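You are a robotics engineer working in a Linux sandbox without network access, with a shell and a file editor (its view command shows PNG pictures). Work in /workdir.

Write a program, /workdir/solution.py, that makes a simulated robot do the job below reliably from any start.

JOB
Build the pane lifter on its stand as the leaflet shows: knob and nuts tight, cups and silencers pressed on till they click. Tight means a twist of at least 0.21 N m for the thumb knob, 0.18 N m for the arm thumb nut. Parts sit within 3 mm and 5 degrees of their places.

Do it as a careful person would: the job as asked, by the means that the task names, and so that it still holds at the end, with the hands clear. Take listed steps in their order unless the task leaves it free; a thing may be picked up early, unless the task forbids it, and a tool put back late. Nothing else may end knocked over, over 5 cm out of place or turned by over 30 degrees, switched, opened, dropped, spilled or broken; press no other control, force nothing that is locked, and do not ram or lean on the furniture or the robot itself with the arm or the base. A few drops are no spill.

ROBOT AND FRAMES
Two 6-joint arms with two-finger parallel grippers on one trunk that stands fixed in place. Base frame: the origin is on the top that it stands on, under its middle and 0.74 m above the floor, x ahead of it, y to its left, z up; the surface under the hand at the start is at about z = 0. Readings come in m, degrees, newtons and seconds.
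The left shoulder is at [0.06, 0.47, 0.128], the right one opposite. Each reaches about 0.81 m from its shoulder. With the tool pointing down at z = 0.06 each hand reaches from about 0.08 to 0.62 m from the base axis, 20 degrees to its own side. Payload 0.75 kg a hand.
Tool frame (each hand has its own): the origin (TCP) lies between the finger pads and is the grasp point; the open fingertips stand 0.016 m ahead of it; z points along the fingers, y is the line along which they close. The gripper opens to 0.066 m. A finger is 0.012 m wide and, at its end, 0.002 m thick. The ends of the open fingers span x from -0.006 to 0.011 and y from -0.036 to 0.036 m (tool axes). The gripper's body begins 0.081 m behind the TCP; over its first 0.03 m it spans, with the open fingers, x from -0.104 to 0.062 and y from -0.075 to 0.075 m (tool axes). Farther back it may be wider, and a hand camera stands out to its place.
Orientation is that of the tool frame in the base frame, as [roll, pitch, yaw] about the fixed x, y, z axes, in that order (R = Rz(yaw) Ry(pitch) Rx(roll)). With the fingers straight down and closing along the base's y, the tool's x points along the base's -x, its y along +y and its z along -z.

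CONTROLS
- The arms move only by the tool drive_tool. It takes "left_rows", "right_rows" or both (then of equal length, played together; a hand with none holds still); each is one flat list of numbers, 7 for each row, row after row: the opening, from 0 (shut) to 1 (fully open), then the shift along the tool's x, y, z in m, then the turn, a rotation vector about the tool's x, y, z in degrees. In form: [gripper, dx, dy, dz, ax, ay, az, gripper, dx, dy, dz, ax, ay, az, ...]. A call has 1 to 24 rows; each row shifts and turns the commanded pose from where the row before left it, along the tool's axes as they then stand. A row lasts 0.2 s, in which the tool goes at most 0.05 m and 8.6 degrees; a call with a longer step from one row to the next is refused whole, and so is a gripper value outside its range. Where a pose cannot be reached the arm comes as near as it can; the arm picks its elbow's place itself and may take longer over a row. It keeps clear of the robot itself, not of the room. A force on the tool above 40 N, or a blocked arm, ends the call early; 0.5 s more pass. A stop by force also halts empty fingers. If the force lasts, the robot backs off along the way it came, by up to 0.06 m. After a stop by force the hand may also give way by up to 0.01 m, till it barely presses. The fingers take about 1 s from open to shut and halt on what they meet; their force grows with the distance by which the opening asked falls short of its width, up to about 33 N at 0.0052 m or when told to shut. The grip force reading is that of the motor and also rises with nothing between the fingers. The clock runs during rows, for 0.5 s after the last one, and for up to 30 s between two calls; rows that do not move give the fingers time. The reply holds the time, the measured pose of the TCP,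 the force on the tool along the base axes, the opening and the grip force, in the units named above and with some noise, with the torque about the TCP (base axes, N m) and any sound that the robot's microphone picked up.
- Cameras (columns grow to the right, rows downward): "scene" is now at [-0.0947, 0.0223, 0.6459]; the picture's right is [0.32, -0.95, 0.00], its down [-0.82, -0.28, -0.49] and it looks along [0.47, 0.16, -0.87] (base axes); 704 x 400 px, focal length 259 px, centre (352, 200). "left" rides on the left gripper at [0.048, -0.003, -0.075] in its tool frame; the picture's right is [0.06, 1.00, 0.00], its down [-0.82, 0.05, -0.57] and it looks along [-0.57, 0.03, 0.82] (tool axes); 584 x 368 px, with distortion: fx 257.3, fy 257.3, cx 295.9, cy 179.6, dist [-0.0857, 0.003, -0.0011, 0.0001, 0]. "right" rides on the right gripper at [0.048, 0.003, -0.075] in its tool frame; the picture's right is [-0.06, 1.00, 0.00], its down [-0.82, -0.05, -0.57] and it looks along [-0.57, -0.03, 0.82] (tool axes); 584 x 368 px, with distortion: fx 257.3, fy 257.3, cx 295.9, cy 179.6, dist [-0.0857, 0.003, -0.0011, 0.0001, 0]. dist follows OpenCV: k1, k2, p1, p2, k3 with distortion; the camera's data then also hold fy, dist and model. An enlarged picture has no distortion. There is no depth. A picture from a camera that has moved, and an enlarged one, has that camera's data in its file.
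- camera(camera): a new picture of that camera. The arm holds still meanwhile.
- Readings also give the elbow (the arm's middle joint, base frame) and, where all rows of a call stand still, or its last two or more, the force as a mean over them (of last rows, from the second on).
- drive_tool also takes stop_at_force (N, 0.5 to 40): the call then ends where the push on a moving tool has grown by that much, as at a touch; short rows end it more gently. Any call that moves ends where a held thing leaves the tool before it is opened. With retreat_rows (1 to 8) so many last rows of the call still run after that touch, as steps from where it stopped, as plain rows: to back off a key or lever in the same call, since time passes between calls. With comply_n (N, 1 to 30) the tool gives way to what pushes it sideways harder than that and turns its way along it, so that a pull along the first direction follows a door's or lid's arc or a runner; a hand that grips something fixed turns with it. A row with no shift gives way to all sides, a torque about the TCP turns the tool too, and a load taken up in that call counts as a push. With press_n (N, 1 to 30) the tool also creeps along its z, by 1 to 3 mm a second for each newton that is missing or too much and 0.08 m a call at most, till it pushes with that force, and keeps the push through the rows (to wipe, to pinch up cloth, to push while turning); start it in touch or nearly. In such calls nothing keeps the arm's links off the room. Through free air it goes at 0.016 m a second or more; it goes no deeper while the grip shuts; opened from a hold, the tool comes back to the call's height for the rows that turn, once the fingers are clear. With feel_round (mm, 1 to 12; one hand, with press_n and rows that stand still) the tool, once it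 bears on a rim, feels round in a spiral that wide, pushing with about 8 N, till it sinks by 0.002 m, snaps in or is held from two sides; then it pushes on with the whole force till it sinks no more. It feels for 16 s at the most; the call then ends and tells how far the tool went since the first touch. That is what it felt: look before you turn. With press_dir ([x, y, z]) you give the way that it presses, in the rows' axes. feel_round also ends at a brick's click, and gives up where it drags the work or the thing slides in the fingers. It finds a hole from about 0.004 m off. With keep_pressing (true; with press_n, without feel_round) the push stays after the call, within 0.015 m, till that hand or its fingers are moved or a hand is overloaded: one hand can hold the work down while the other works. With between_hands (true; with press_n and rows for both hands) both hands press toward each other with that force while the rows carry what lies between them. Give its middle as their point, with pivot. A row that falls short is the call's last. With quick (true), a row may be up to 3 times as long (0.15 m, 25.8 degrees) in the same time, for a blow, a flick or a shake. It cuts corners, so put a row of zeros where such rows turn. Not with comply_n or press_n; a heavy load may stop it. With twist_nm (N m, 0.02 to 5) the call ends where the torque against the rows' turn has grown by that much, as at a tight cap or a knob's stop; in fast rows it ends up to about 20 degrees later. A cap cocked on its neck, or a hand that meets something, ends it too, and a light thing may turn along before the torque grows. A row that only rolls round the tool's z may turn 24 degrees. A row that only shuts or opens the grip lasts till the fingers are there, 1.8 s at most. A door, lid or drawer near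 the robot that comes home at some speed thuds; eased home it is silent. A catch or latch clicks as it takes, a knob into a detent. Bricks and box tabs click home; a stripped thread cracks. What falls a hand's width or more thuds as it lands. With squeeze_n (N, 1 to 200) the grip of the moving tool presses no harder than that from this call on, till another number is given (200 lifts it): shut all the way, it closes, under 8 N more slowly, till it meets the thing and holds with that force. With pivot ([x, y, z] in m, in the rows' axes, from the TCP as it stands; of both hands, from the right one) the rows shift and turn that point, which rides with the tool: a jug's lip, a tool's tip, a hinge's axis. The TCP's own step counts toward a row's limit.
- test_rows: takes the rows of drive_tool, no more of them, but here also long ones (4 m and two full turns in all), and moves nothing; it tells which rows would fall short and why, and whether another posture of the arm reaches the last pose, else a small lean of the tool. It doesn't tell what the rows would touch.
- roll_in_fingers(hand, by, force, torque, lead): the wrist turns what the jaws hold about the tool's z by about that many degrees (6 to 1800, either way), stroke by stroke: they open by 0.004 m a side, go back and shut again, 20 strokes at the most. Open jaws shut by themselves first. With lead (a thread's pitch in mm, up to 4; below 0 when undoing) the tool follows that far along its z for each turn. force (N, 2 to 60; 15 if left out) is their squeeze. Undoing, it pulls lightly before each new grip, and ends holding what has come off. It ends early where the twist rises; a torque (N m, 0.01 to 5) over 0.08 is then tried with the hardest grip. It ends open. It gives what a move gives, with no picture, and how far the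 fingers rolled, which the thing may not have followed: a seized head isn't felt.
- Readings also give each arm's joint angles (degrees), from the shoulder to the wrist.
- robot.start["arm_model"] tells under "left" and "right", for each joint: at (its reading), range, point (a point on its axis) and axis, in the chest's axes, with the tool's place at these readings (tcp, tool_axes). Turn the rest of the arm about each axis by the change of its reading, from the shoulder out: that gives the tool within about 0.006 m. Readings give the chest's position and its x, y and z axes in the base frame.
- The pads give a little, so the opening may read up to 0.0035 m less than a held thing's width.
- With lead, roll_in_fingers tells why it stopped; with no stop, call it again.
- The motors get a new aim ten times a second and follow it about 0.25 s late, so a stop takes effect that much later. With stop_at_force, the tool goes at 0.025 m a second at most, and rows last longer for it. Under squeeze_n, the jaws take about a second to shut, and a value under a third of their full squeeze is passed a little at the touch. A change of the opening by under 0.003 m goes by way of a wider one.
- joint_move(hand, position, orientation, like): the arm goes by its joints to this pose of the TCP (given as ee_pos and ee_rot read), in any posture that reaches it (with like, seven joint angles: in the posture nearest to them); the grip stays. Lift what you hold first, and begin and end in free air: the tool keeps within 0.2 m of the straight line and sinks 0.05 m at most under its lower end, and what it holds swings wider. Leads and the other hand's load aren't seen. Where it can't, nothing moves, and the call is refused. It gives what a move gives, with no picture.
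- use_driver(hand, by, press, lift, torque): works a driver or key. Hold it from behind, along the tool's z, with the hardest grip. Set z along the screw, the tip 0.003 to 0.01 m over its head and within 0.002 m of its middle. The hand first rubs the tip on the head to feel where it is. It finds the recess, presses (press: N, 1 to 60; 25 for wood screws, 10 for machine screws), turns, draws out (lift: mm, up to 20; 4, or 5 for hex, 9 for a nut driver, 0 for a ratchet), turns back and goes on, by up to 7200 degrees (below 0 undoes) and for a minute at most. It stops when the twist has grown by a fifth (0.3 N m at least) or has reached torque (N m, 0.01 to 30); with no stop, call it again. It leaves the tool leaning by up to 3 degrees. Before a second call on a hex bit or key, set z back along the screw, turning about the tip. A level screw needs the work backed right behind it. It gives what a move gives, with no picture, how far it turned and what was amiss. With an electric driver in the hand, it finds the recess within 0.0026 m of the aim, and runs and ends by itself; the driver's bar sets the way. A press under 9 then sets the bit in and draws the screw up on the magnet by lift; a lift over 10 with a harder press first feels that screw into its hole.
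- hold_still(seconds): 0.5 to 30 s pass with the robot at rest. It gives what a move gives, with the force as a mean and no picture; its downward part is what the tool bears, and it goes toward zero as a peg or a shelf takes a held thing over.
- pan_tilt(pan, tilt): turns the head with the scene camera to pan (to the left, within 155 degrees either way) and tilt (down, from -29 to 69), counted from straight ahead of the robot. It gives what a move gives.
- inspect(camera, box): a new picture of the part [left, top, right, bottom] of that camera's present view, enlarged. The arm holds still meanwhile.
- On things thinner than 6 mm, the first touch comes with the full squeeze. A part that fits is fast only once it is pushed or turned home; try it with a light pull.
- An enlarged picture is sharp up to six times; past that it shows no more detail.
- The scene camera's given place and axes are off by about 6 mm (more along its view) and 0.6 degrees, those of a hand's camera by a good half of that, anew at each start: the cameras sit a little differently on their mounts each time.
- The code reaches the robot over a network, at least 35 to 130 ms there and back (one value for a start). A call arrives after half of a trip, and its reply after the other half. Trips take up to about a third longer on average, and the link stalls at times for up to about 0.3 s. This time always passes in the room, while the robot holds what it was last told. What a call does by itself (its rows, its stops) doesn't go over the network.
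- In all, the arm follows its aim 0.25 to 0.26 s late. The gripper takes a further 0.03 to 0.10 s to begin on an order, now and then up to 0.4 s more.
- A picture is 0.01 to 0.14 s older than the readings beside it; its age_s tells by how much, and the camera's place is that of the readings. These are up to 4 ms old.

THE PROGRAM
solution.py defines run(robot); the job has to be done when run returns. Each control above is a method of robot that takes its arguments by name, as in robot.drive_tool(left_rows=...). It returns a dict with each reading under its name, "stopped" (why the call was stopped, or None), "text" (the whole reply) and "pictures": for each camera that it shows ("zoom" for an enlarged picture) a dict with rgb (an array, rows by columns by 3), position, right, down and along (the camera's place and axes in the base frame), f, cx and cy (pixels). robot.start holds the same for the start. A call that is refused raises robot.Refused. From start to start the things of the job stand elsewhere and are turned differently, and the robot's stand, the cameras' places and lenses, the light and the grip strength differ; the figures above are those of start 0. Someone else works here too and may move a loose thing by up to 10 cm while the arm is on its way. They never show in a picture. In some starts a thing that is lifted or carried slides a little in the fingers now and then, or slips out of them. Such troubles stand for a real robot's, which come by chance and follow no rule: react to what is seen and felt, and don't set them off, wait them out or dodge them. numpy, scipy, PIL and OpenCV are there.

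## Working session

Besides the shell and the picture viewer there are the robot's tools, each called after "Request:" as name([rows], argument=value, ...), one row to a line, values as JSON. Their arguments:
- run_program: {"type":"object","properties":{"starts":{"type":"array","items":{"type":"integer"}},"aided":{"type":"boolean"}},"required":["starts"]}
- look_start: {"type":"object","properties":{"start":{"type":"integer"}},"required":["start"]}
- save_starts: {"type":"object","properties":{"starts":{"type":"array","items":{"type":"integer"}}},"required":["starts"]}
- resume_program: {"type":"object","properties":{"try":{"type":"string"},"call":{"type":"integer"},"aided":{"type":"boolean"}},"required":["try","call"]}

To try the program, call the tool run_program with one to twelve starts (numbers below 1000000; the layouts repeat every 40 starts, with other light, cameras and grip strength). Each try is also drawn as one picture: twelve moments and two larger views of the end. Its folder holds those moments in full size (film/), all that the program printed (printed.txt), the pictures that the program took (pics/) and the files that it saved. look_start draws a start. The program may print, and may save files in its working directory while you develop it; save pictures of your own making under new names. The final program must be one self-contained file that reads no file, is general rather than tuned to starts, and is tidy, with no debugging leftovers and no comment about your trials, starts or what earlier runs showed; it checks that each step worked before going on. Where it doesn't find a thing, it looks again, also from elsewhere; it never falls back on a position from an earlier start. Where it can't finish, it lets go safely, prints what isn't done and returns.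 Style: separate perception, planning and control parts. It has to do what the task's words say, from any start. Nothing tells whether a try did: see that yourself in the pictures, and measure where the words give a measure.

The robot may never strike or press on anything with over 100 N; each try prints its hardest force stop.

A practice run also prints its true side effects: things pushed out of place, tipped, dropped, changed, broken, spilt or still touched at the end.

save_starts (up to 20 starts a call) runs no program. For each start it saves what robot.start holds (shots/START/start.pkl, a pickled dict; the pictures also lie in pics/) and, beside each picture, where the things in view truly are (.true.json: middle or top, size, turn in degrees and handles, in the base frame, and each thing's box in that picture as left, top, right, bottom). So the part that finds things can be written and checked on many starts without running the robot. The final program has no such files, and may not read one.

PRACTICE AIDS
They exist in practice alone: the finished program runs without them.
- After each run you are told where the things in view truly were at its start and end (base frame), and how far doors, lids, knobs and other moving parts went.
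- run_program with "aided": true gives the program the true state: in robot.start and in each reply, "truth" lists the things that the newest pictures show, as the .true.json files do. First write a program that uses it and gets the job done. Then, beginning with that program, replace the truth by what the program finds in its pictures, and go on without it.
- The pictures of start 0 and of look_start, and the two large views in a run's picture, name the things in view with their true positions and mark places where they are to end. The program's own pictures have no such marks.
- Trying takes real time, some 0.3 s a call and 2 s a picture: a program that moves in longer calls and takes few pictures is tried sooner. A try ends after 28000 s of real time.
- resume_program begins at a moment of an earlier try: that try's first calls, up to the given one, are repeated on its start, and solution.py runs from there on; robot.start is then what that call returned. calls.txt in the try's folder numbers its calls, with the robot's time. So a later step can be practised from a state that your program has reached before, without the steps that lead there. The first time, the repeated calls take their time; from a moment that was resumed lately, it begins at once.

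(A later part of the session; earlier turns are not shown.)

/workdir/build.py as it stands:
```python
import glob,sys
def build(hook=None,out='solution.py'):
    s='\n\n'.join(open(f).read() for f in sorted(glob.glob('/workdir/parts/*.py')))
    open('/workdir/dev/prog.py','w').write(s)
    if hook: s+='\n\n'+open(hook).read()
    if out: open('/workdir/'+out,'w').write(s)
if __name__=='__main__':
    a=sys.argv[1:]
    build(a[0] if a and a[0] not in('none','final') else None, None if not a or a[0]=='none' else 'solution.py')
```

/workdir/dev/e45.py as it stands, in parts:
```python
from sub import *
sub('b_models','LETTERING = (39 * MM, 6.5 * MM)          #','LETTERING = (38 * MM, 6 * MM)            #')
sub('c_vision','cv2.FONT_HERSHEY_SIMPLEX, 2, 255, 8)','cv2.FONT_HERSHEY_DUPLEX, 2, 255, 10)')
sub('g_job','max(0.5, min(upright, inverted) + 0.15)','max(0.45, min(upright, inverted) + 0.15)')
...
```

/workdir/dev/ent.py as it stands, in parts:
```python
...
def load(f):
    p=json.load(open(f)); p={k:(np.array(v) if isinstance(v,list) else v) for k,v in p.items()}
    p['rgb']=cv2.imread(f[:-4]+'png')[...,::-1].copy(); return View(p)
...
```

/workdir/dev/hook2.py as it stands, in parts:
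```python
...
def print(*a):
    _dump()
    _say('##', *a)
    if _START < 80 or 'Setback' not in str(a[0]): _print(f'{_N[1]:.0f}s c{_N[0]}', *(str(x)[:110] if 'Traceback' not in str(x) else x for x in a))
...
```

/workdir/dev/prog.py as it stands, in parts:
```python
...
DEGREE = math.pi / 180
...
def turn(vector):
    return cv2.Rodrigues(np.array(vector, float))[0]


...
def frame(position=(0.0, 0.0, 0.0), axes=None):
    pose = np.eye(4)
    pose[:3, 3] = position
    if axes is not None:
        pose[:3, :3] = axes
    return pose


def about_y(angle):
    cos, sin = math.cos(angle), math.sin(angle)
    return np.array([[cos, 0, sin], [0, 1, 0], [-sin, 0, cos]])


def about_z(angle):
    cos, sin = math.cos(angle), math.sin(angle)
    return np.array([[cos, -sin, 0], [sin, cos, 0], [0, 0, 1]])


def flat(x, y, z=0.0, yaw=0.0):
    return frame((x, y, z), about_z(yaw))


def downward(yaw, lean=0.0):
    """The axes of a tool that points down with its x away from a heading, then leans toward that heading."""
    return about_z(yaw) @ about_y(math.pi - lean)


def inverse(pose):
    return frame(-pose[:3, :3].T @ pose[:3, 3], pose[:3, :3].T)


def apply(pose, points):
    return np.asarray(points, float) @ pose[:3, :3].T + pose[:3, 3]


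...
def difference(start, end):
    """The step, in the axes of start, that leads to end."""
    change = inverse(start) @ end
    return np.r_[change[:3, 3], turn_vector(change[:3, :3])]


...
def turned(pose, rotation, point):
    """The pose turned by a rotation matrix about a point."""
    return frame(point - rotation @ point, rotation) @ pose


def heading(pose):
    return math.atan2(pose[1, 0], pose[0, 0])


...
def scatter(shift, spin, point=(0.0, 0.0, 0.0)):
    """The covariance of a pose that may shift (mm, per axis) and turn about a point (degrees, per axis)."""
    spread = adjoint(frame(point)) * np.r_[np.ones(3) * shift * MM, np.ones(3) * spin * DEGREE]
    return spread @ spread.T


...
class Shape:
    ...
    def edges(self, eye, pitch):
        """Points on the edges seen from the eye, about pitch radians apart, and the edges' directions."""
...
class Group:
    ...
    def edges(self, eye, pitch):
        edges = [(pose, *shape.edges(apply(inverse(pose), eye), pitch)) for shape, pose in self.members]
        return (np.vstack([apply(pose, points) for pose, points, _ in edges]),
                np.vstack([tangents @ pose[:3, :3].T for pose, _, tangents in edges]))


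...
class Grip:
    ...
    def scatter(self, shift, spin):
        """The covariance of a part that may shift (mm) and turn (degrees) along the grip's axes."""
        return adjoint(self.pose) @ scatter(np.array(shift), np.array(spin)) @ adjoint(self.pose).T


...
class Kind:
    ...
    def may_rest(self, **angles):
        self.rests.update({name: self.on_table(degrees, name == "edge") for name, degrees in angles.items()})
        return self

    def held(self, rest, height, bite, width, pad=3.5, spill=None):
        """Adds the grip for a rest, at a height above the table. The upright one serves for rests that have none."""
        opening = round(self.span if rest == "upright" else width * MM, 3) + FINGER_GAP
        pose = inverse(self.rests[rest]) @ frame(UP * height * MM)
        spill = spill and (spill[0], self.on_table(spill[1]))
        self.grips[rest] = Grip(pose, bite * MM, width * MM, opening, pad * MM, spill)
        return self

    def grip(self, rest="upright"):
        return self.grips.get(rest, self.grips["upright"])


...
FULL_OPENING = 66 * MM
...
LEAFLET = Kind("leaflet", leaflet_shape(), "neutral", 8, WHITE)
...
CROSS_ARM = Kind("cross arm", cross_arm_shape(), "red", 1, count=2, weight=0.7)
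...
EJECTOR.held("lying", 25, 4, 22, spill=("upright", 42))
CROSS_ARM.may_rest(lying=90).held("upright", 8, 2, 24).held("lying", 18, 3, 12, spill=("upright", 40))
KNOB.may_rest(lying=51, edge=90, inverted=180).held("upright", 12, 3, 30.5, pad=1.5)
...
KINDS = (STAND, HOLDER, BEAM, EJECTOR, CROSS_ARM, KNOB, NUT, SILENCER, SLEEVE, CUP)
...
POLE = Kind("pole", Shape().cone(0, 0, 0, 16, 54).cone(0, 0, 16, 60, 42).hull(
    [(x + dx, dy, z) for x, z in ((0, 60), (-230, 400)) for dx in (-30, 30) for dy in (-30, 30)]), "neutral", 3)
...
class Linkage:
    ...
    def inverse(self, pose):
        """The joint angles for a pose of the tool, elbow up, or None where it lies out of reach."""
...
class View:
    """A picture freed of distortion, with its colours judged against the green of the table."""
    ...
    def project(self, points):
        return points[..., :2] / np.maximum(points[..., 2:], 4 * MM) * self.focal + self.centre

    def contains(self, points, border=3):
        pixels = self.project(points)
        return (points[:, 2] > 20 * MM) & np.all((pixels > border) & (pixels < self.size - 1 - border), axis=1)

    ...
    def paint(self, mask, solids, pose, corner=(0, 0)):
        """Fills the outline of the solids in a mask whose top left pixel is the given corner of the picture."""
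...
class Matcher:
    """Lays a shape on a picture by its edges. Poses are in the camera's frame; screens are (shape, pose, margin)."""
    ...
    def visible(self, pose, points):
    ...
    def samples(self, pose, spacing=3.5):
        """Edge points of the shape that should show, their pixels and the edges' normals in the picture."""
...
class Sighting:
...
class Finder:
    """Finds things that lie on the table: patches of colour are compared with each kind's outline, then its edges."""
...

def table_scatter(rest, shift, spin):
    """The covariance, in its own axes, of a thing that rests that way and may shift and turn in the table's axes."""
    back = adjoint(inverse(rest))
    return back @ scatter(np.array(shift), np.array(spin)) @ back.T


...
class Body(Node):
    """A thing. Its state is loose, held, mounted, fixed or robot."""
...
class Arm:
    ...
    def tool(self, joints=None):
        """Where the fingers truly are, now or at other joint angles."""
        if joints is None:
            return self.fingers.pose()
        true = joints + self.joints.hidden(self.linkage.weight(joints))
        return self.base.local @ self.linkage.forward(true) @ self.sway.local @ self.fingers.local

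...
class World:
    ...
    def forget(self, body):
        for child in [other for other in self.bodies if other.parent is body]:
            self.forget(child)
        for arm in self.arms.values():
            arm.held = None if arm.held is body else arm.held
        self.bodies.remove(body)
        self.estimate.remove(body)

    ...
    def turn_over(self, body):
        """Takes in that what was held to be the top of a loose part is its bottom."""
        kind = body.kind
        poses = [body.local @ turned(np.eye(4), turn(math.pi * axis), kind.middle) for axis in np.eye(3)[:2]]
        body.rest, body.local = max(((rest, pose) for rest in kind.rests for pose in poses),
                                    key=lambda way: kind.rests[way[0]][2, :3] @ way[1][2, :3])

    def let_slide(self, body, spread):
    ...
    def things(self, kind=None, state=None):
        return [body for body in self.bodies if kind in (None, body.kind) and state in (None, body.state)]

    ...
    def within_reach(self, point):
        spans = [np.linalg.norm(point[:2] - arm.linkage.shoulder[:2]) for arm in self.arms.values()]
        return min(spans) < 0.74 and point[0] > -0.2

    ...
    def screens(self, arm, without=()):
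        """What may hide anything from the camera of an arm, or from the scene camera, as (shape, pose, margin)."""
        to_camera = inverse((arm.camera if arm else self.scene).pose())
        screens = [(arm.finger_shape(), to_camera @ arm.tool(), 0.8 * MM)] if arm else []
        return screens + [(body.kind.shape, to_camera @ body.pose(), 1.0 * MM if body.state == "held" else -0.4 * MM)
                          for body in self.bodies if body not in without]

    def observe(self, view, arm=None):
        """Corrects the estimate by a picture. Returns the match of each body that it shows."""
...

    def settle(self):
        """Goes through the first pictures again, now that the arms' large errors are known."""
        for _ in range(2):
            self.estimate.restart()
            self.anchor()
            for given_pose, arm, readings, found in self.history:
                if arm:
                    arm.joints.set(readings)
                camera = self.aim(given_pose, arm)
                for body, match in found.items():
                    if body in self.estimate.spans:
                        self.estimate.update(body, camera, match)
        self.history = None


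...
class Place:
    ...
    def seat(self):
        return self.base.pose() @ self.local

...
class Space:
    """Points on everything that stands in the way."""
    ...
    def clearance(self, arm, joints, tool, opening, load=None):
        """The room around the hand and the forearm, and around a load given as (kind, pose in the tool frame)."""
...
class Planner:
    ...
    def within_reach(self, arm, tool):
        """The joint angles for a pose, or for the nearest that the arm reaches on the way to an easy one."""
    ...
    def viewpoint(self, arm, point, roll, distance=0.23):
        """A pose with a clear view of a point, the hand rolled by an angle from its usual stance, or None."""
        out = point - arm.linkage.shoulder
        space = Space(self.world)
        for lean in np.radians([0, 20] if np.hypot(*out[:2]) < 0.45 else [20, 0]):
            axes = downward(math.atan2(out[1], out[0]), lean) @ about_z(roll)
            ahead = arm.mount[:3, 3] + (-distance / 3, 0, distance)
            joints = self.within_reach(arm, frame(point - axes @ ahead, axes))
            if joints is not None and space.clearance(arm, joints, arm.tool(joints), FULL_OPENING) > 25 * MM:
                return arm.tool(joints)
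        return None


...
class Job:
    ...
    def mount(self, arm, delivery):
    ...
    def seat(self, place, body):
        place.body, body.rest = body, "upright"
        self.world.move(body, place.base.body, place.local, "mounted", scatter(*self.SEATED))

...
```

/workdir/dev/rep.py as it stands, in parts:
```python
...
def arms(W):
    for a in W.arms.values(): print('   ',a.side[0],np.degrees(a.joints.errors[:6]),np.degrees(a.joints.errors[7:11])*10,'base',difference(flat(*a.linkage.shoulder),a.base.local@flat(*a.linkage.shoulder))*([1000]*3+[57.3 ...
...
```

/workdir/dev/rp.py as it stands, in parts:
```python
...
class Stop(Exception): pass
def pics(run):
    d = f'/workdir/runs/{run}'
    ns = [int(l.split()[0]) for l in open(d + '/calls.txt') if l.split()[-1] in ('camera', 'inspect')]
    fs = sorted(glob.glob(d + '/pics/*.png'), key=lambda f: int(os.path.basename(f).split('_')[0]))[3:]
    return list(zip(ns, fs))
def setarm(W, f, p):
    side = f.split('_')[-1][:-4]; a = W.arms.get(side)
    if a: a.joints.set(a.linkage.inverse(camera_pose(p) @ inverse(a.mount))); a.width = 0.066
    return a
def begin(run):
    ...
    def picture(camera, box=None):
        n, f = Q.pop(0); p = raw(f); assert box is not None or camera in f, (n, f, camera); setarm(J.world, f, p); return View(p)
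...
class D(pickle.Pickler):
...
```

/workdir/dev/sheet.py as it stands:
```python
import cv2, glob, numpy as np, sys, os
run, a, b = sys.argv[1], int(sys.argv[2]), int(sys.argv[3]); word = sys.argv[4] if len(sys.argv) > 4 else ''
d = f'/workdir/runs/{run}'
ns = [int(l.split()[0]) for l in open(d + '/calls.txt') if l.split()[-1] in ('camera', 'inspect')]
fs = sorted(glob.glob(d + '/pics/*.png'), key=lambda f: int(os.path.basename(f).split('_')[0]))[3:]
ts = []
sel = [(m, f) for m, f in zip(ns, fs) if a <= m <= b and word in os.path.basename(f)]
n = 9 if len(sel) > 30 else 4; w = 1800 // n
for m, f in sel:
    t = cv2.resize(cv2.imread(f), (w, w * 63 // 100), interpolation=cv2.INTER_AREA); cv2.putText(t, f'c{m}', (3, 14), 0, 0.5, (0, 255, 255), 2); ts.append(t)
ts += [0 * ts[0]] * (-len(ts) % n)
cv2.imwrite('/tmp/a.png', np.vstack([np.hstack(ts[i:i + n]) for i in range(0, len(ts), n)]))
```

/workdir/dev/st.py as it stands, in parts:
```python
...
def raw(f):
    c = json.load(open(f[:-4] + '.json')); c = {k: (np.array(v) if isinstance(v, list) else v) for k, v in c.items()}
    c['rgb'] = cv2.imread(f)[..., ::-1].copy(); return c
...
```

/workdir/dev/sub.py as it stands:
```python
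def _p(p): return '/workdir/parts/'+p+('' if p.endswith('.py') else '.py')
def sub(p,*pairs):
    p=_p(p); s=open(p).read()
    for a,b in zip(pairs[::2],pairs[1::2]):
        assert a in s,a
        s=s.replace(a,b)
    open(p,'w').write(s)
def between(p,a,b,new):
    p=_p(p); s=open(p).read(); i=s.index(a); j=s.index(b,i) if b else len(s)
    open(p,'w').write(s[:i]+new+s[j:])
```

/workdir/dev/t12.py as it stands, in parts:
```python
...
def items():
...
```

View /tmp/a.png

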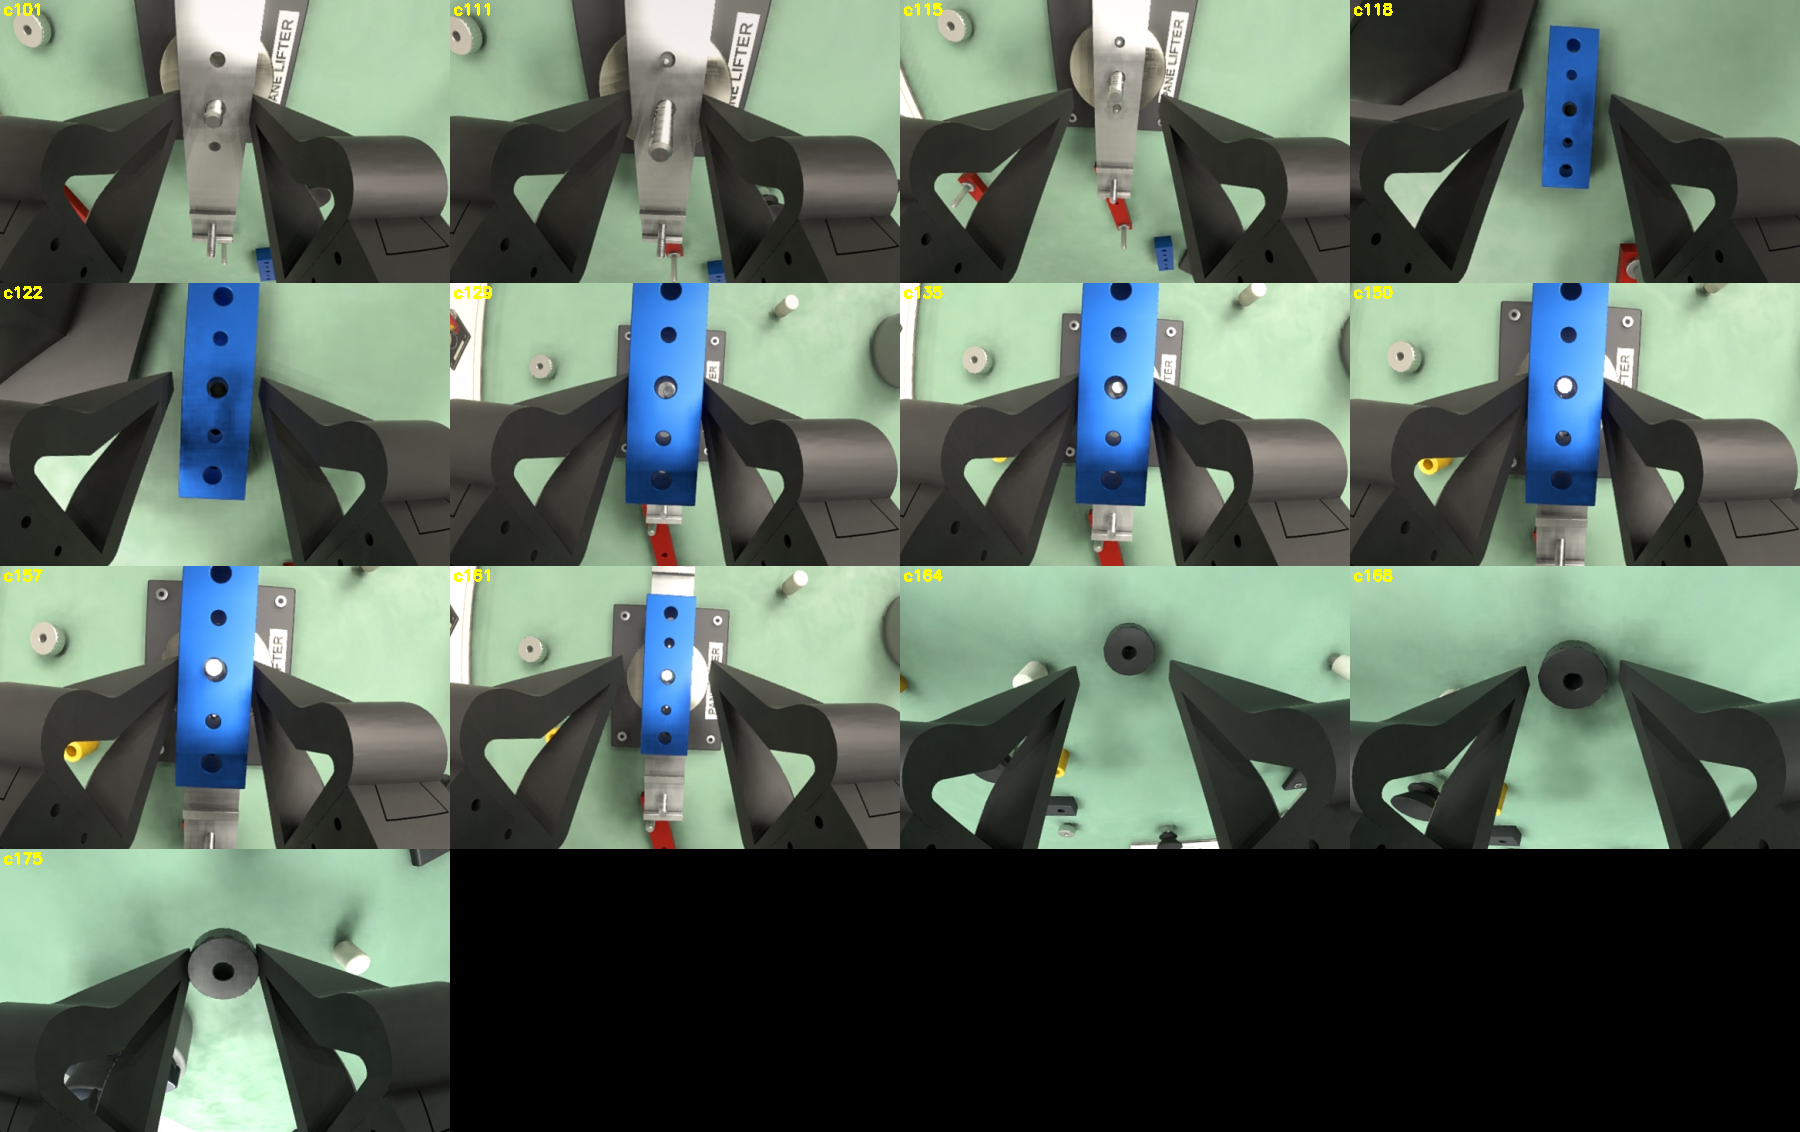

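```bash
cd /workdir/dev; cat > w6.py <<'E'
from rp import *
run='048_start225'
J, Q = begin(run); W = J.world; P = J.planner
os.makedirs(f'/workdir/runs/{run}/st', exist_ok=True); D(open(f'/workdir/runs/{run}/st/0040.pkl', 'wb')).dump(P)
arm = W.arms['left']; space = Space(W)
for point in ([.208,.439,.011],[.174,.333,.011],[.15,.5,0],[.15,.25,0],[.15,0,0]):
  point=np.array(point); out = point - arm.linkage.shoulder
  for roll in (0,90,-90,160):
    r=[]
    for lean in np.radians([0,20,-20,-35]):
        axes = downward(math.atan2(out[1], out[0]), lean) @ about_z(roll*DEGREE)
        ahead = arm.mount[:3, 3] + (-.17 / 3, 0, .17)
        g=frame(point - axes @ ahead, axes); j = P.within_reach(arm, g)
        r.append(None if j is None else (round(1000*space.clearance(arm, j, arm.tool(j), FULL_OPENING)), round(1000*np.linalg.norm(difference(g, arm.tool(j))[:3]))))
    print(point*1000, roll, r)
for p in P.places[:4]:
    b = W.things(p.kind, 'loose')[0]; J.seat(p, b); p.is_done = True
W.forget(W.things(CROSS_ARM, 'loose')[0])
for n, f in Q:
    if n in (115, 161, 332):
        p = raw(f); a = setarm(W, f, p); a.width = {115:.0435,161:.0435,332:.0355}[n]; print(n, [(getattr(b,'kind',POLE).name, round(m.quality,2)) for b,m in W.observe(View(p), a).items()])
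D(open(f'/workdir/runs/{run}/st/0345.pkl', 'wb')).dump(P)
print([(n, f.split('_')[-1][:-4]) for n,f in Q if n>345])
E
OMP_NUM_THREADS=1 python3 w6.py; python3 sheet.py 048_start225 347 440
```

```text
[208. 439.  11.] 0 [(-7, 0), (-96, 0), (30, 0), (30, 0)]
[208. 439.  11.] 90 [(1, 0), (-78, 0), (30, 0), (30, 0)]
[208. 439.  11.] -90 [(1, 0), (-78, 0), (30, 0), (30, 0)]
[208. 439.  11.] 160 [(22, 0), (-66, 0), (30, 0), (30, 0)]
[174. 333.  11.] 0 [(20, 0), (-69, 0), (30, 0), (30, 0)]
[174. 333.  11.] 90 [(22, 0), (-50, 0), (30, 0), (30, 0)]
[174. 333.  11.] -90 [(17, 0), (-53, 0), (30, 0), (30, 0)]
[174. 333.  11.] 160 [(22, 0), (-38, 0), (30, 0), (29, 0)]
[150. 500.   0.] 0 [(-54, 0), (-115, 0), (2, 0), (30, 0)]
[150. 500.   0.] 90 [(-36, 0), (-125, 0), (13, 0), (30, 0)]
[150. 500.   0.] -90 [(-36, 0), (-111, 0), (13, 0), (30, 0)]
[150. 500.   0.] 160 [(-21, 0), (-124, 0), (30, 0), (30, 0)]
[150. 250.   0.] 0 [(30, 0), (-12, 0), (30, 0), (30, 0)]
[150. 250.   0.] 90 [(30, 0), (7, 0), (30, 0), (18, 0)]
[150. 250.   0.] -90 [(30, 0), (4, 0), (30, 0), (30, 0)]
[150. 250.   0.] 160 [(30, 0), (-10, 0), (30, 0), (24, 0)]
[150.   0.   0.] 0 [(30, 0), (30, 0), (30, 0), (30, 33)]
[150.   0.   0.] 90 [(30, 0), (30, 0), (30, 1), (22, 48)]
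[150.   0.   0.] -90 [(30, 0), (30, 0), (30, 1), (30, 44)]
[150.   0.   0.] 160 [(30, 0), (30, 0), (30, 2), (30, 58)]
115 [('pole', np.float64(0.99)), ('main beam', np.float64(0.87)), ('stand', np.float64(0.88)), ('thumb nut', np.float64(0.91))]
161 [('pole', np.float64(0.89)), ('main beam', np.float64(0.8)), ('stand', np.float64(0.95)), ('ejector', np.float64(1.0)), ('silencer', np.float64(0.96)), ('thumb nut', np.float64(0.89))]
332 [('pole', np.float64(0.96)), ('main beam', np.float64(0.72)), ('cross arm', np.float64(0.72)), ('ejector', np.float64(1.0)), ('stand', np.float64(0.8)), ('thumb knob', np.float64(0.87)), ('sleeve', np.float64(0.98))]
[(347, 'left'), (350, 'scene'), (351, 'zoom'), (352, 'zoom'), (353, 'zoom'), (354, 'zoom'), (355, 'zoom'), (356, 'zoom'), (358, 'scene'), (359, 'zoom'), (360, 'zoom'), (361, 'zoom'), (362, 'zoom'), (363, 'zoom'), (364, 'zoom'), (365, 'zoom'), (366, 'zoom'), (367, 'zoom'), (369, 'scene'), (370, 'zoom'), (371, 'zoom'), (372, 'zoom'), (373, 'zoom'), (374, 'zoom'), (375, 'zoom'), (376, 'zoom'), (377, 'zoom'), (378, 'zoom'), (380, 'left'), (383, 'right'), (386, 'left'), (389, 'right'), (391, 'right'), (393, 'right'), (395, 'right'), (397, 'right'), (399, 'right'), (402, 'left'), (404, 'left'), (406, 'left'), (408, 'left'), (410, 'left'), (412, 'left'), (414, 'left'), (416, 'left'), (420, 'left'), (426, 'right'), (432, 'left'), (438, 'right'), (440, 'right'), (442, 'right'), (444, 'right'), (446, 'right'), (448, 'right'), (454, 'left'), (456, 'left'), (458, 'left'), (460, 'left'), (462, 'left'), (464, 'left'), (466, 'left'), (468, 'left')]
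```

View /tmp/a.png

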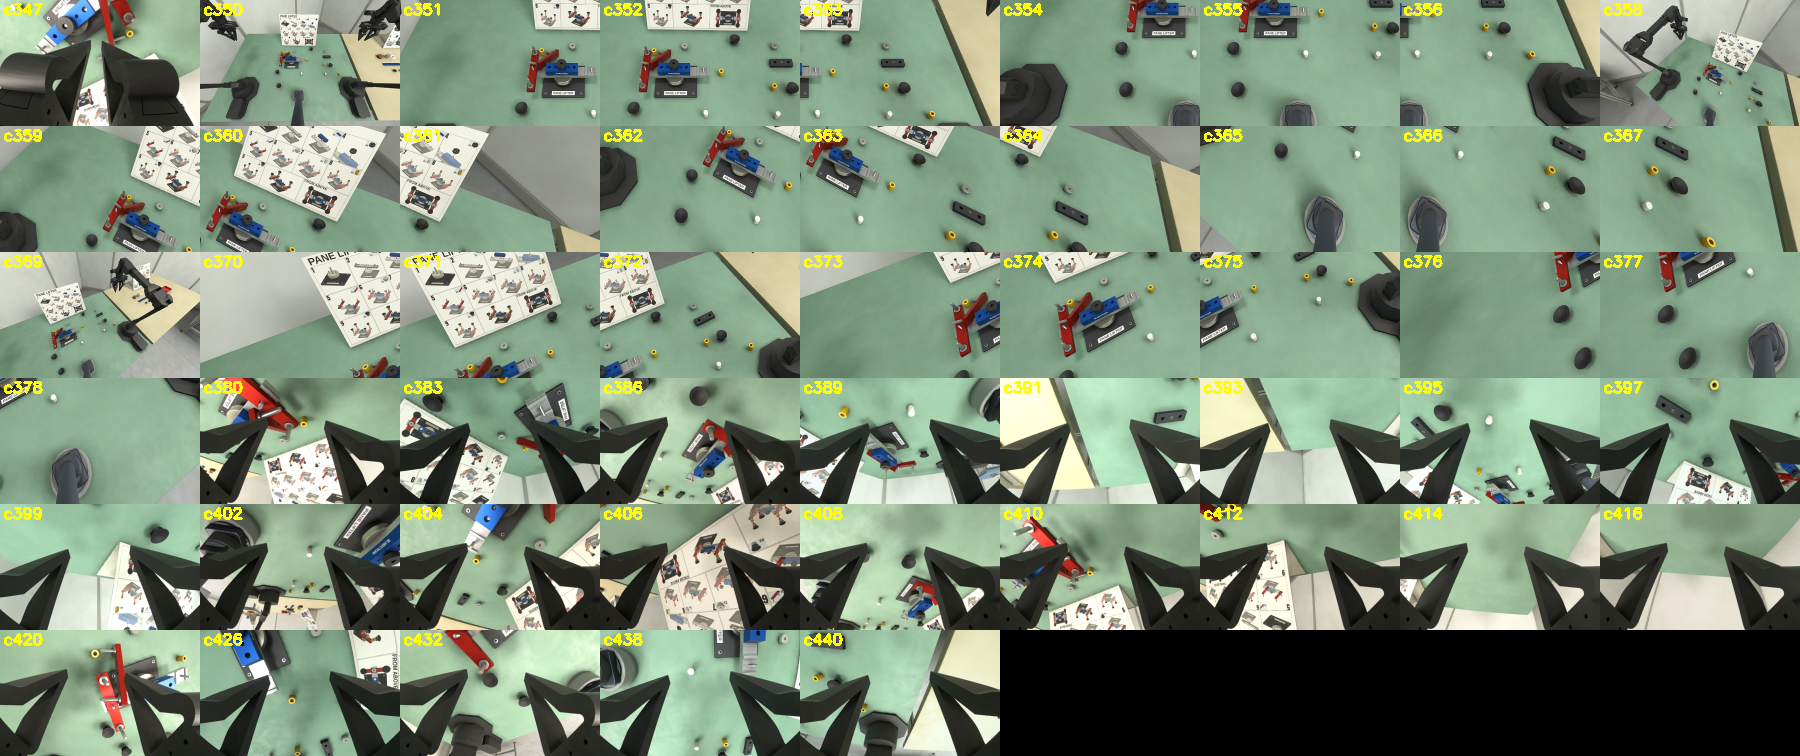

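```bash
cd /workdir/dev; cat > ed2.py <<'E'
from sub import sub
sub('c_vision', '''def table_scatter(rest, shift, spin):''', '''class Tracer:
    """Finds a long part that leans or lies on other things: where sight lines to its colour cross, then by its edges."""

    GRID = np.mgrid[-0.25:0.25:0.005, -0.25:0.25:0.005, 0.003:0.15:0.005].reshape(3, -1).T
    CROSSINGS = 3                    # so many pictures have to agree on a point

    def __init__(self, kind, point):
        self.kind, self.points, self.votes = kind, point + self.GRID, np.zeros(len(self.GRID), int)
        self.shots = []

    def add(self, view, camera, screens, alike):
        """Takes in a picture. The shapes in `alike` are those of known things that show the same colour."""
        to_camera, matcher = inverse(camera), Matcher(view, self.kind.shape, screens)
        known = np.zeros(view.size[::-1], np.uint8)
        for shape, pose, _ in screens:
            if shape in alike:
                view.paint(known, shape.solids, pose)
        colour = view.colours[self.kind.colour] & (view.shade > self.kind.shade[0])
        votes = (colour & (cv2.dilate(known, np.ones((7, 7), np.uint8)) == 0)) - 2 * view.table
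        seen = apply(to_camera, self.points)
        columns, rows = np.clip(np.round(view.project(seen)), 0, view.size - 1).astype(int).T
        votes = votes[rows, columns] * view.contains(seen)
        votes[votes > 0] = matcher.visible(to_camera, self.points[votes > 0])
        self.votes += votes
        self.shots.append((matcher, to_camera))

    def cloud(self):
        """The densest cluster of the points that the pictures so far speak for."""
        points = self.points[self.votes >= np.clip(self.votes.max() - 1, 1, self.CROSSINGS)]
        if len(points) < 40:
            return None
        tree, seeds = cKDTree(points), points[::len(points) // 300 + 1]
        seed = seeds[tree.query_ball_point(seeds, 0.03, return_length=True).argmax()]
        for _ in range(3):
            cloud = points[tree.query_ball_point(seed, 1.15 * self.kind.radius)]
            seed = cloud.mean(0)
        return cloud

    def fit(self, pose):
        """Fits the edges in one picture after the other. Returns how well each of them shows it, and the pose."""
        covariance = scatter(np.array([8, 3, 3]), np.array([10, 4, 4]), self.kind.middle)
        shots = sorted(self.shots, key=lambda shot: -len(shot[0].samples(shot[1] @ pose)[0]))
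        qualities = []
        for matcher, to_camera in shots * 2:
            match = matcher.fit(to_camera @ pose, covariance)
            qualities.append(match.quality if match else 0)
            if qualities[-1] > 0.5:
                pose = inverse(to_camera) @ match.pose
                covariance = np.linalg.inv(np.linalg.inv(covariance) + match.information) + scatter(0.7, 1)
        return sorted(qualities[len(shots):], reverse=True), pose

    def find(self):
        """The part's pose, or None."""
        cloud = self.cloud()
        if cloud is None or len(self.shots) < self.CROSSINGS:
            return None
        along = np.linalg.eigh(np.cov(cloud.T))[1][:, 2]
        middle = cloud.mean(0) + along * np.quantile((cloud - cloud.mean(0)) @ along, (0.01, 0.99)).mean()
        axes = about_z(math.atan2(along[1], along[0])) @ about_y(-math.asin(along[2]))
        poses = [frame(middle, turn(along * roll * DEGREE) @ axes) @ frame(-self.kind.middle)
                 for roll in range(0, 360, 20)]
        qualities, pose = max(map(self.fit, poses), key=lambda fit: sum(fit[0]))
        return pose if qualities[self.CROSSINGS - 1] > 0.6 else None


def table_scatter(rest, shift, spin):''')
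sub('b_models', '''    def grip(self, rest="upright"):''', '''    def resting(self, poses):
        """Of poses that look alike, the one that comes nearest to a rest, as (rest, pose)."""
        ways = [(rest, pose) for rest in self.rests for pose in poses]
        return max(ways, key=lambda way: self.rests[way[0]][2, :3] @ way[1][2, :3])

    def grip(self, rest="upright"):''')
sub('b_models', '''CROSS_ARM.may_rest(lying=90).held("upright", 8, 2, 24).held("lying", 18, 3, 12, spill=("upright", 40))''',
'''CROSS_ARM.may_rest(lying=90, inverted=180).held("upright", 8, 2, 24).held("lying", 18, 3, 12, spill=("upright", 40))
CROSS_ARM.held("inverted", 45, 3, 24, spill=("lying", 140))''')
sub('d_world', '''        kind = body.kind
        poses = [body.local @ turned(np.eye(4), turn(math.pi * axis), kind.middle) for axis in np.eye(3)[:2]]
        body.rest, body.local = max(((rest, pose) for rest in kind.rests for pose in poses),
                                    key=lambda way: kind.rests[way[0]][2, :3] @ way[1][2, :3])
''', '''        poses = [body.local @ turned(np.eye(4), turn(math.pi * axis), body.kind.middle) for axis in np.eye(3)[:2]]
        body.rest, body.local = body.kind.resting(poses)
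''')
sub('d_world', '''    def settle(self):''', '''    def trace(self, tracer, view, arm=None):
        """Corrects the estimate by a picture and hands that on to a Tracer."""
        self.observe(view, arm)
        alike = [kind.shape for kind in KINDS if kind.colour == tracer.kind.colour] + [LEAFLET.shape]
        tracer.add(view, (arm.camera if arm else self.scene).pose(), self.screens(arm), alike)

    def add_traced(self, kind, pose):
        """Adds a part that need not lie flat, so that no single picture can name it better."""
        rest, pose = kind.resting([pose, pose @ flat(0, 0, 0, math.pi)])
        for other in filter(Sighting(kind, rest, pose, Finder.SURE).covers, self.things(state="loose")):
            self.forget(other)
        body = self.add(Body(kind, None, pose, "loose", rest), scatter(2, 3, kind.middle))
        body.score, body.detail = Finder.SURE, math.inf

    def settle(self):''')
sub('e_plan', '''        for lean in np.radians([0, 20] if np.hypot(*out[:2]) < 0.45 else [20, 0]):''', '''        for lean in np.radians([0, 20, -20, -35] if np.hypot(*out[:2]) < 0.45 else [20, 0, 35]):''')
E
python3 ed2.py; cd ..; python3 build.py none; cd dev; cat > w7.py <<'E'
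from rp import *
import time
run='048_start225'; Q=dict(pics(run))
for ns in ([352,380,383,389,404,410,420],[352,380,383,420],[352,347,410,389]):
    P=load(run,345); W=P.world; T=Tracer(CROSS_ARM, np.array([.36,.05,0])); t0=time.time()
    for n in ns:
        p=raw(Q[n]); a=setarm(W,Q[n],p)
        if n==347: a.width=.012
        W.trace(T,View(p),a); c=T.cloud(); print(n, T.votes.max(), None if c is None else (len(c), c.mean(0)*1000), '%.1f'%(time.time()-t0))
    f=T.fit; res=[]
    def fit(p):
        r=f(p); res.append(sum(r[0])); return r
    T.fit=fit; pose=T.find(); print(np.array(res), '%.1f'%(time.time()-t0))
    if pose is not None:
        print(np.array(f(pose)[0])*100)
        W.add_traced(CROSS_ARM,pose); b=W.bodies[-1]; print(b.rest, apply(b.pose(),(0,0,.025))*1000, np.degrees(heading(b.pose())), np.degrees(np.arcsin(b.pose()[2,:3])))
        if len(ns)>5:
            D(open(f'/workdir/runs/{run}/st/0400.pkl', 'wb')).dump(P); ts=[]
            for m,c in T.shots[:7]:
                im=m.view.rgb.copy()
                for x in m.samples(c@pose,3)[1]: im[int(x[1]+.5),int(x[0]+.5)]=(0,255,255)
                ts.append(im[:368,:584,::-1] if im.shape[1]>=584 and im.shape[0]>=368 else cv2.resize(im,(584,368))[...,::-1])
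            del ts[3]; cv2.imwrite('/tmp/a.png',np.vstack([np.hstack(ts[:3]),np.hstack(ts[3:6])]))
E
OMP_NUM_THREADS=1 python3 w7.py
```

```text
352 1 (2199, array([361.1, 133. ,  57.3])) 0.2
380 2 (2168, array([354.9, 134.1,  59.2])) 0.4
383 3 (632, array([388.8, 132.7,  30.1])) 0.5
389 4 (189, array([398.4, 120.5,  27.9])) 0.7
404 5 (225, array([400.3, 121.3,  25.8])) 0.8
410 5 (266, array([385.8, 126.1,  36.3])) 1.0
420 6 (332, array([379.1, 128.3,  39.7])) 1.1
[2.8 2.6 3.  6.2 6.1 6.1 3.9 3.4 3.2 4.1 2.8 3.6 3.1 4.5 4.5 3.  3.  2.6] 5.0
[97.5 95.9 92.6 90.7 82.4 80.6 75.4]
lying [370.1 155.1  47.3] 158.32157458333504 [32.  57.5 -5.1]
352 1 (2199, array([361.1, 133. ,  57.3])) 0.2
380 2 (2168, array([354.9, 134.1,  59.2])) 0.4
383 3 (632, array([388.8, 132.7,  30.1])) 0.5
420 4 (265, array([380.6, 127.4,  39.5])) 0.6
[1.5 1.7 1.4 3.5 3.5 3.4 2.4 2.2 2.1 2.1 1.7 2.1 1.7 2.7 2.7 2.1 2.1 1.9] 3.4
[96.1 90.6 83.2 76.2]
lying [370.8 154.9  47.5] 158.58434570728755 [32.1 57.5 -4.7]
352 1 (2199, array([361.1, 133. ,  57.3])) 0.1
347 2 (2076, array([334.9, 132.2,  82.3])) 0.3
410 3 (475, array([366.6, 137.7,  45.8])) 0.4
389 4 (126, array([378.1, 132.1,  43.4])) 0.5
[1.5 1.5 1.7 1.7 1.6 2.3 1.6 2.  2.  1.7 1.6 1.9 1.6 1.3 2.5 1.7 1.9 1.8] 2.7
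[64.3 62.9 62.  60.1]
lying [359.7 118.3  49.1] -21.797911532230263 [-32.   57.7   3.6]
```

```bash
cd /workdir; ls; wc -l parts/*.py; diff -rq parts parts_048; cmp solution.py final_048.py && echo same
```

```text
__pycache__
build.py
dev
final_044.py
final_048.py
parts
parts_037
parts_038
parts_039
parts_040
parts_041
parts_042
parts_043
parts_044
parts_046
parts_048
pics
runs
shots
solution.py
src
start0
   276 parts/a_geom.py
   270 parts/b_models.py
   479 parts/c_vision.py
   442 parts/d_world.py
   530 parts/e_plan.py
   154 parts/f_control.py
   561 parts/g_job.py
  2712 total
Files parts/b_models.py and parts_048/b_models.py differ
Files parts/c_vision.py and parts_048/c_vision.py differ
Files parts/d_world.py and parts_048/d_world.py differ
Files parts/e_plan.py and parts_048/e_plan.py differ
same
```

```bash
cd /workdir; diff -u parts_048/c_vision.py parts/c_vision.py; diff -u parts_048/d_world.py parts/d_world.py; diff -u parts_048/b_models.py parts/b_models.py; diff -u parts_048/e_plan.py parts/e_plan.py;  diff -u parts_048/g_job.py parts/g_job.py
```

```text
--- parts_048/c_vision.py	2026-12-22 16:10:43.334125341 +0000
+++ parts/c_vision.py	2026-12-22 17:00:18.245196136 +0000
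@@ -408,6 +408,71 @@
         return [best]
 
 
+class Tracer:
+    """Finds a long part that leans or lies on other things: where sight lines to its colour cross, then by its edges."""
+
+    GRID = np.mgrid[-0.25:0.25:0.005, -0.25:0.25:0.005, 0.003:0.15:0.005].reshape(3, -1).T
+    CROSSINGS = 3                    # so many pictures have to agree on a point
+
+    def __init__(self, kind, point):
+        self.kind, self.points, self.votes = kind, point + self.GRID, np.zeros(len(self.GRID), int)
+        self.shots = []
+
+    def add(self, view, camera, screens, alike):
+        """Takes in a picture. The shapes in `alike` are those of known things that show the same colour."""
+        to_camera, matcher = inverse(camera), Matcher(view, self.kind.shape, screens)
+        known = np.zeros(view.size[::-1], np.uint8)
+        for shape, pose, _ in screens:
+            if shape in alike:
+                view.paint(known, shape.solids, pose)
+        colour = view.colours[self.kind.colour] & (view.shade > self.kind.shade[0])
+        votes = (colour & (cv2.dilate(known, np.ones((7, 7), np.uint8)) == 0)) - 2 * view.table
+        seen = apply(to_camera, self.points)
+        columns, rows = np.clip(np.round(view.project(seen)), 0, view.size - 1).astype(int).T
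+        votes = votes[rows, columns] * view.contains(seen)
+        votes[votes > 0] = matcher.visible(to_camera, self.points[votes > 0])
+        self.votes += votes
+        self.shots.append((matcher, to_camera))
+
+    def cloud(self):
+        """The densest cluster of the points that the pictures so far speak for."""
+        points = self.points[self.votes >= np.clip(self.votes.max() - 1, 1, self.CROSSINGS)]
+        if len(points) < 40:
+            return None
+        tree, seeds = cKDTree(points), points[::len(points) // 300 + 1]
+        seed = seeds[tree.query_ball_point(seeds, 0.03, return_length=True).argmax()]
+        for _ in range(3):
+            cloud = points[tree.query_ball_point(seed, 1.15 * self.kind.radius)]
+            seed = cloud.mean(0)
+        return cloud
+
+    def fit(self, pose):
+        """Fits the edges in one picture after the other. Returns how well each of them shows it, and the pose."""
+        covariance = scatter(np.array([8, 3, 3]), np.array([10, 4, 4]), self.kind.middle)
+        shots = sorted(self.shots, key=lambda shot: -len(shot[0].samples(shot[1] @ pose)[0]))
+        qualities = []
+        for matcher, to_camera in shots * 2:
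+            match = matcher.fit(to_camera @ pose, covariance)
+            qualities.append(match.quality if match else 0)
+            if qualities[-1] > 0.5:
+                pose = inverse(to_camera) @ match.pose
+                covariance = np.linalg.inv(np.linalg.inv(covariance) + match.information) + scatter(0.7, 1)
+        return sorted(qualities[len(shots):], reverse=True), pose
+
+    def find(self):
+        """The part's pose, or None."""
+        cloud = self.cloud()
+        if cloud is None or len(self.shots) < self.CROSSINGS:
+            return None
+        along = np.linalg.eigh(np.cov(cloud.T))[1][:, 2]
+        middle = cloud.mean(0) + along * np.quantile((cloud - cloud.mean(0)) @ along, (0.01, 0.99)).mean()
+        axes = about_z(math.atan2(along[1], along[0])) @ about_y(-math.asin(along[2]))
+        poses = [frame(middle, turn(along * roll * DEGREE) @ axes) @ frame(-self.kind.middle)
+                 for roll in range(0, 360, 20)]
+        qualities, pose = max(map(self.fit, poses), key=lambda fit: sum(fit[0]))
+        return pose if qualities[self.CROSSINGS - 1] > 0.6 else None
+
+
 def table_scatter(rest, shift, spin):
     """The covariance, in its own axes, of a thing that rests that way and may shift and turn in the table's axes."""
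     back = adjoint(inverse(rest))
--- parts_048/d_world.py	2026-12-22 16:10:43.334094534 +0000
+++ parts/d_world.py	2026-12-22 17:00:18.246694834 +0000
@@ -247,10 +247,8 @@
 
     def turn_over(self, body):
         """Takes in that what was held to be the top of a loose part is its bottom."""
-        kind = body.kind
-        poses = [body.local @ turned(np.eye(4), turn(math.pi * axis), kind.middle) for axis in np.eye(3)[:2]]
-        body.rest, body.local = max(((rest, pose) for rest in kind.rests for pose in poses),
-                                    key=lambda way: kind.rests[way[0]][2, :3] @ way[1][2, :3])
+        poses = [body.local @ turned(np.eye(4), turn(math.pi * axis), body.kind.middle) for axis in np.eye(3)[:2]]
+        body.rest, body.local = body.kind.resting(poses)
 
     def let_slide(self, body, spread):
         """Allows that a held part has slid and swung a little between the fingers."""
@@ -415,6 +413,20 @@
                     self.history[-1][3][body] = match
             body.score, body.detail = sighting.score, detail(sighting.middle())
 
+    def trace(self, tracer, view, arm=None):
+        """Corrects the estimate by a picture and hands that on to a Tracer."""
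+        self.observe(view, arm)
+        alike = [kind.shape for kind in KINDS if kind.colour == tracer.kind.colour] + [LEAFLET.shape]
+        tracer.add(view, (arm.camera if arm else self.scene).pose(), self.screens(arm), alike)
+
+    def add_traced(self, kind, pose):
+        """Adds a part that need not lie flat, so that no single picture can name it better."""
+        rest, pose = kind.resting([pose, pose @ flat(0, 0, 0, math.pi)])
+        for other in filter(Sighting(kind, rest, pose, Finder.SURE).covers, self.things(state="loose")):
+            self.forget(other)
+        body = self.add(Body(kind, None, pose, "loose", rest), scatter(2, 3, kind.middle))
+        body.score, body.detail = Finder.SURE, math.inf
+
     def settle(self):
         """Goes through the first pictures again, now that the arms' large errors are known."""
         for _ in range(2):
--- parts_048/b_models.py	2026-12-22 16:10:43.334065922 +0000
+++ parts/b_models.py	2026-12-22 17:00:18.246074154 +0000
@@ -62,6 +62,11 @@
         self.grips[rest] = Grip(pose, bite * MM, width * MM, opening, pad * MM, spill)
         return self
 
+    def resting(self, poses):
+        """Of poses that look alike, the one that comes nearest to a rest, as (rest, pose)."""
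+        ways = [(rest, pose) for rest in self.rests for pose in poses]
+        return max(ways, key=lambda way: self.rests[way[0]][2, :3] @ way[1][2, :3])
+
     def grip(self, rest="upright"):
         return self.grips.get(rest, self.grips["upright"])
 
@@ -165,7 +170,8 @@
 BEAM.may_rest(lying=90).held("upright", 6, 3.5, 32).held("lying", 25, 4, 12, spill=("upright", 50))
 EJECTOR.may_rest(lying=90, edge=90, inverted=180).held("upright", 10, 4, 32)
 EJECTOR.held("lying", 25, 4, 22, spill=("upright", 42))
-CROSS_ARM.may_rest(lying=90).held("upright", 8, 2, 24).held("lying", 18, 3, 12, spill=("upright", 40))
+CROSS_ARM.may_rest(lying=90, inverted=180).held("upright", 8, 2, 24).held("lying", 18, 3, 12, spill=("upright", 40))
+CROSS_ARM.held("inverted", 45, 3, 24, spill=("lying", 140))
 KNOB.may_rest(lying=51, edge=90, inverted=180).held("upright", 12, 3, 30.5, pad=1.5)
 NUT.may_rest(lying=56, edge=90, inverted=180).held("upright", 11, 3, 24.5, pad=1.5)
 SILENCER.may_rest(lying=90, inverted=180).held("upright", 17, 3, 15.5)
--- parts_048/e_plan.py	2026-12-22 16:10:43.334157640 +0000
+++ parts/e_plan.py	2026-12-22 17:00:18.247076583 +0000
@@ -521,7 +521,7 @@
         """A pose with a clear view of a point, the hand rolled by an angle from its usual stance, or None."""
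         out = point - arm.linkage.shoulder
         space = Space(self.world)
-        for lean in np.radians([0, 20] if np.hypot(*out[:2]) < 0.45 else [20, 0]):
+        for lean in np.radians([0, 20, -20, -35] if np.hypot(*out[:2]) < 0.45 else [20, 0, 35]):
             axes = downward(math.atan2(out[1], out[0]), lean) @ about_z(roll)
             ahead = arm.mount[:3, 3] + (-distance / 3, 0, distance)
             joints = self.within_reach(arm, frame(point - axes @ ahead, axes))
```

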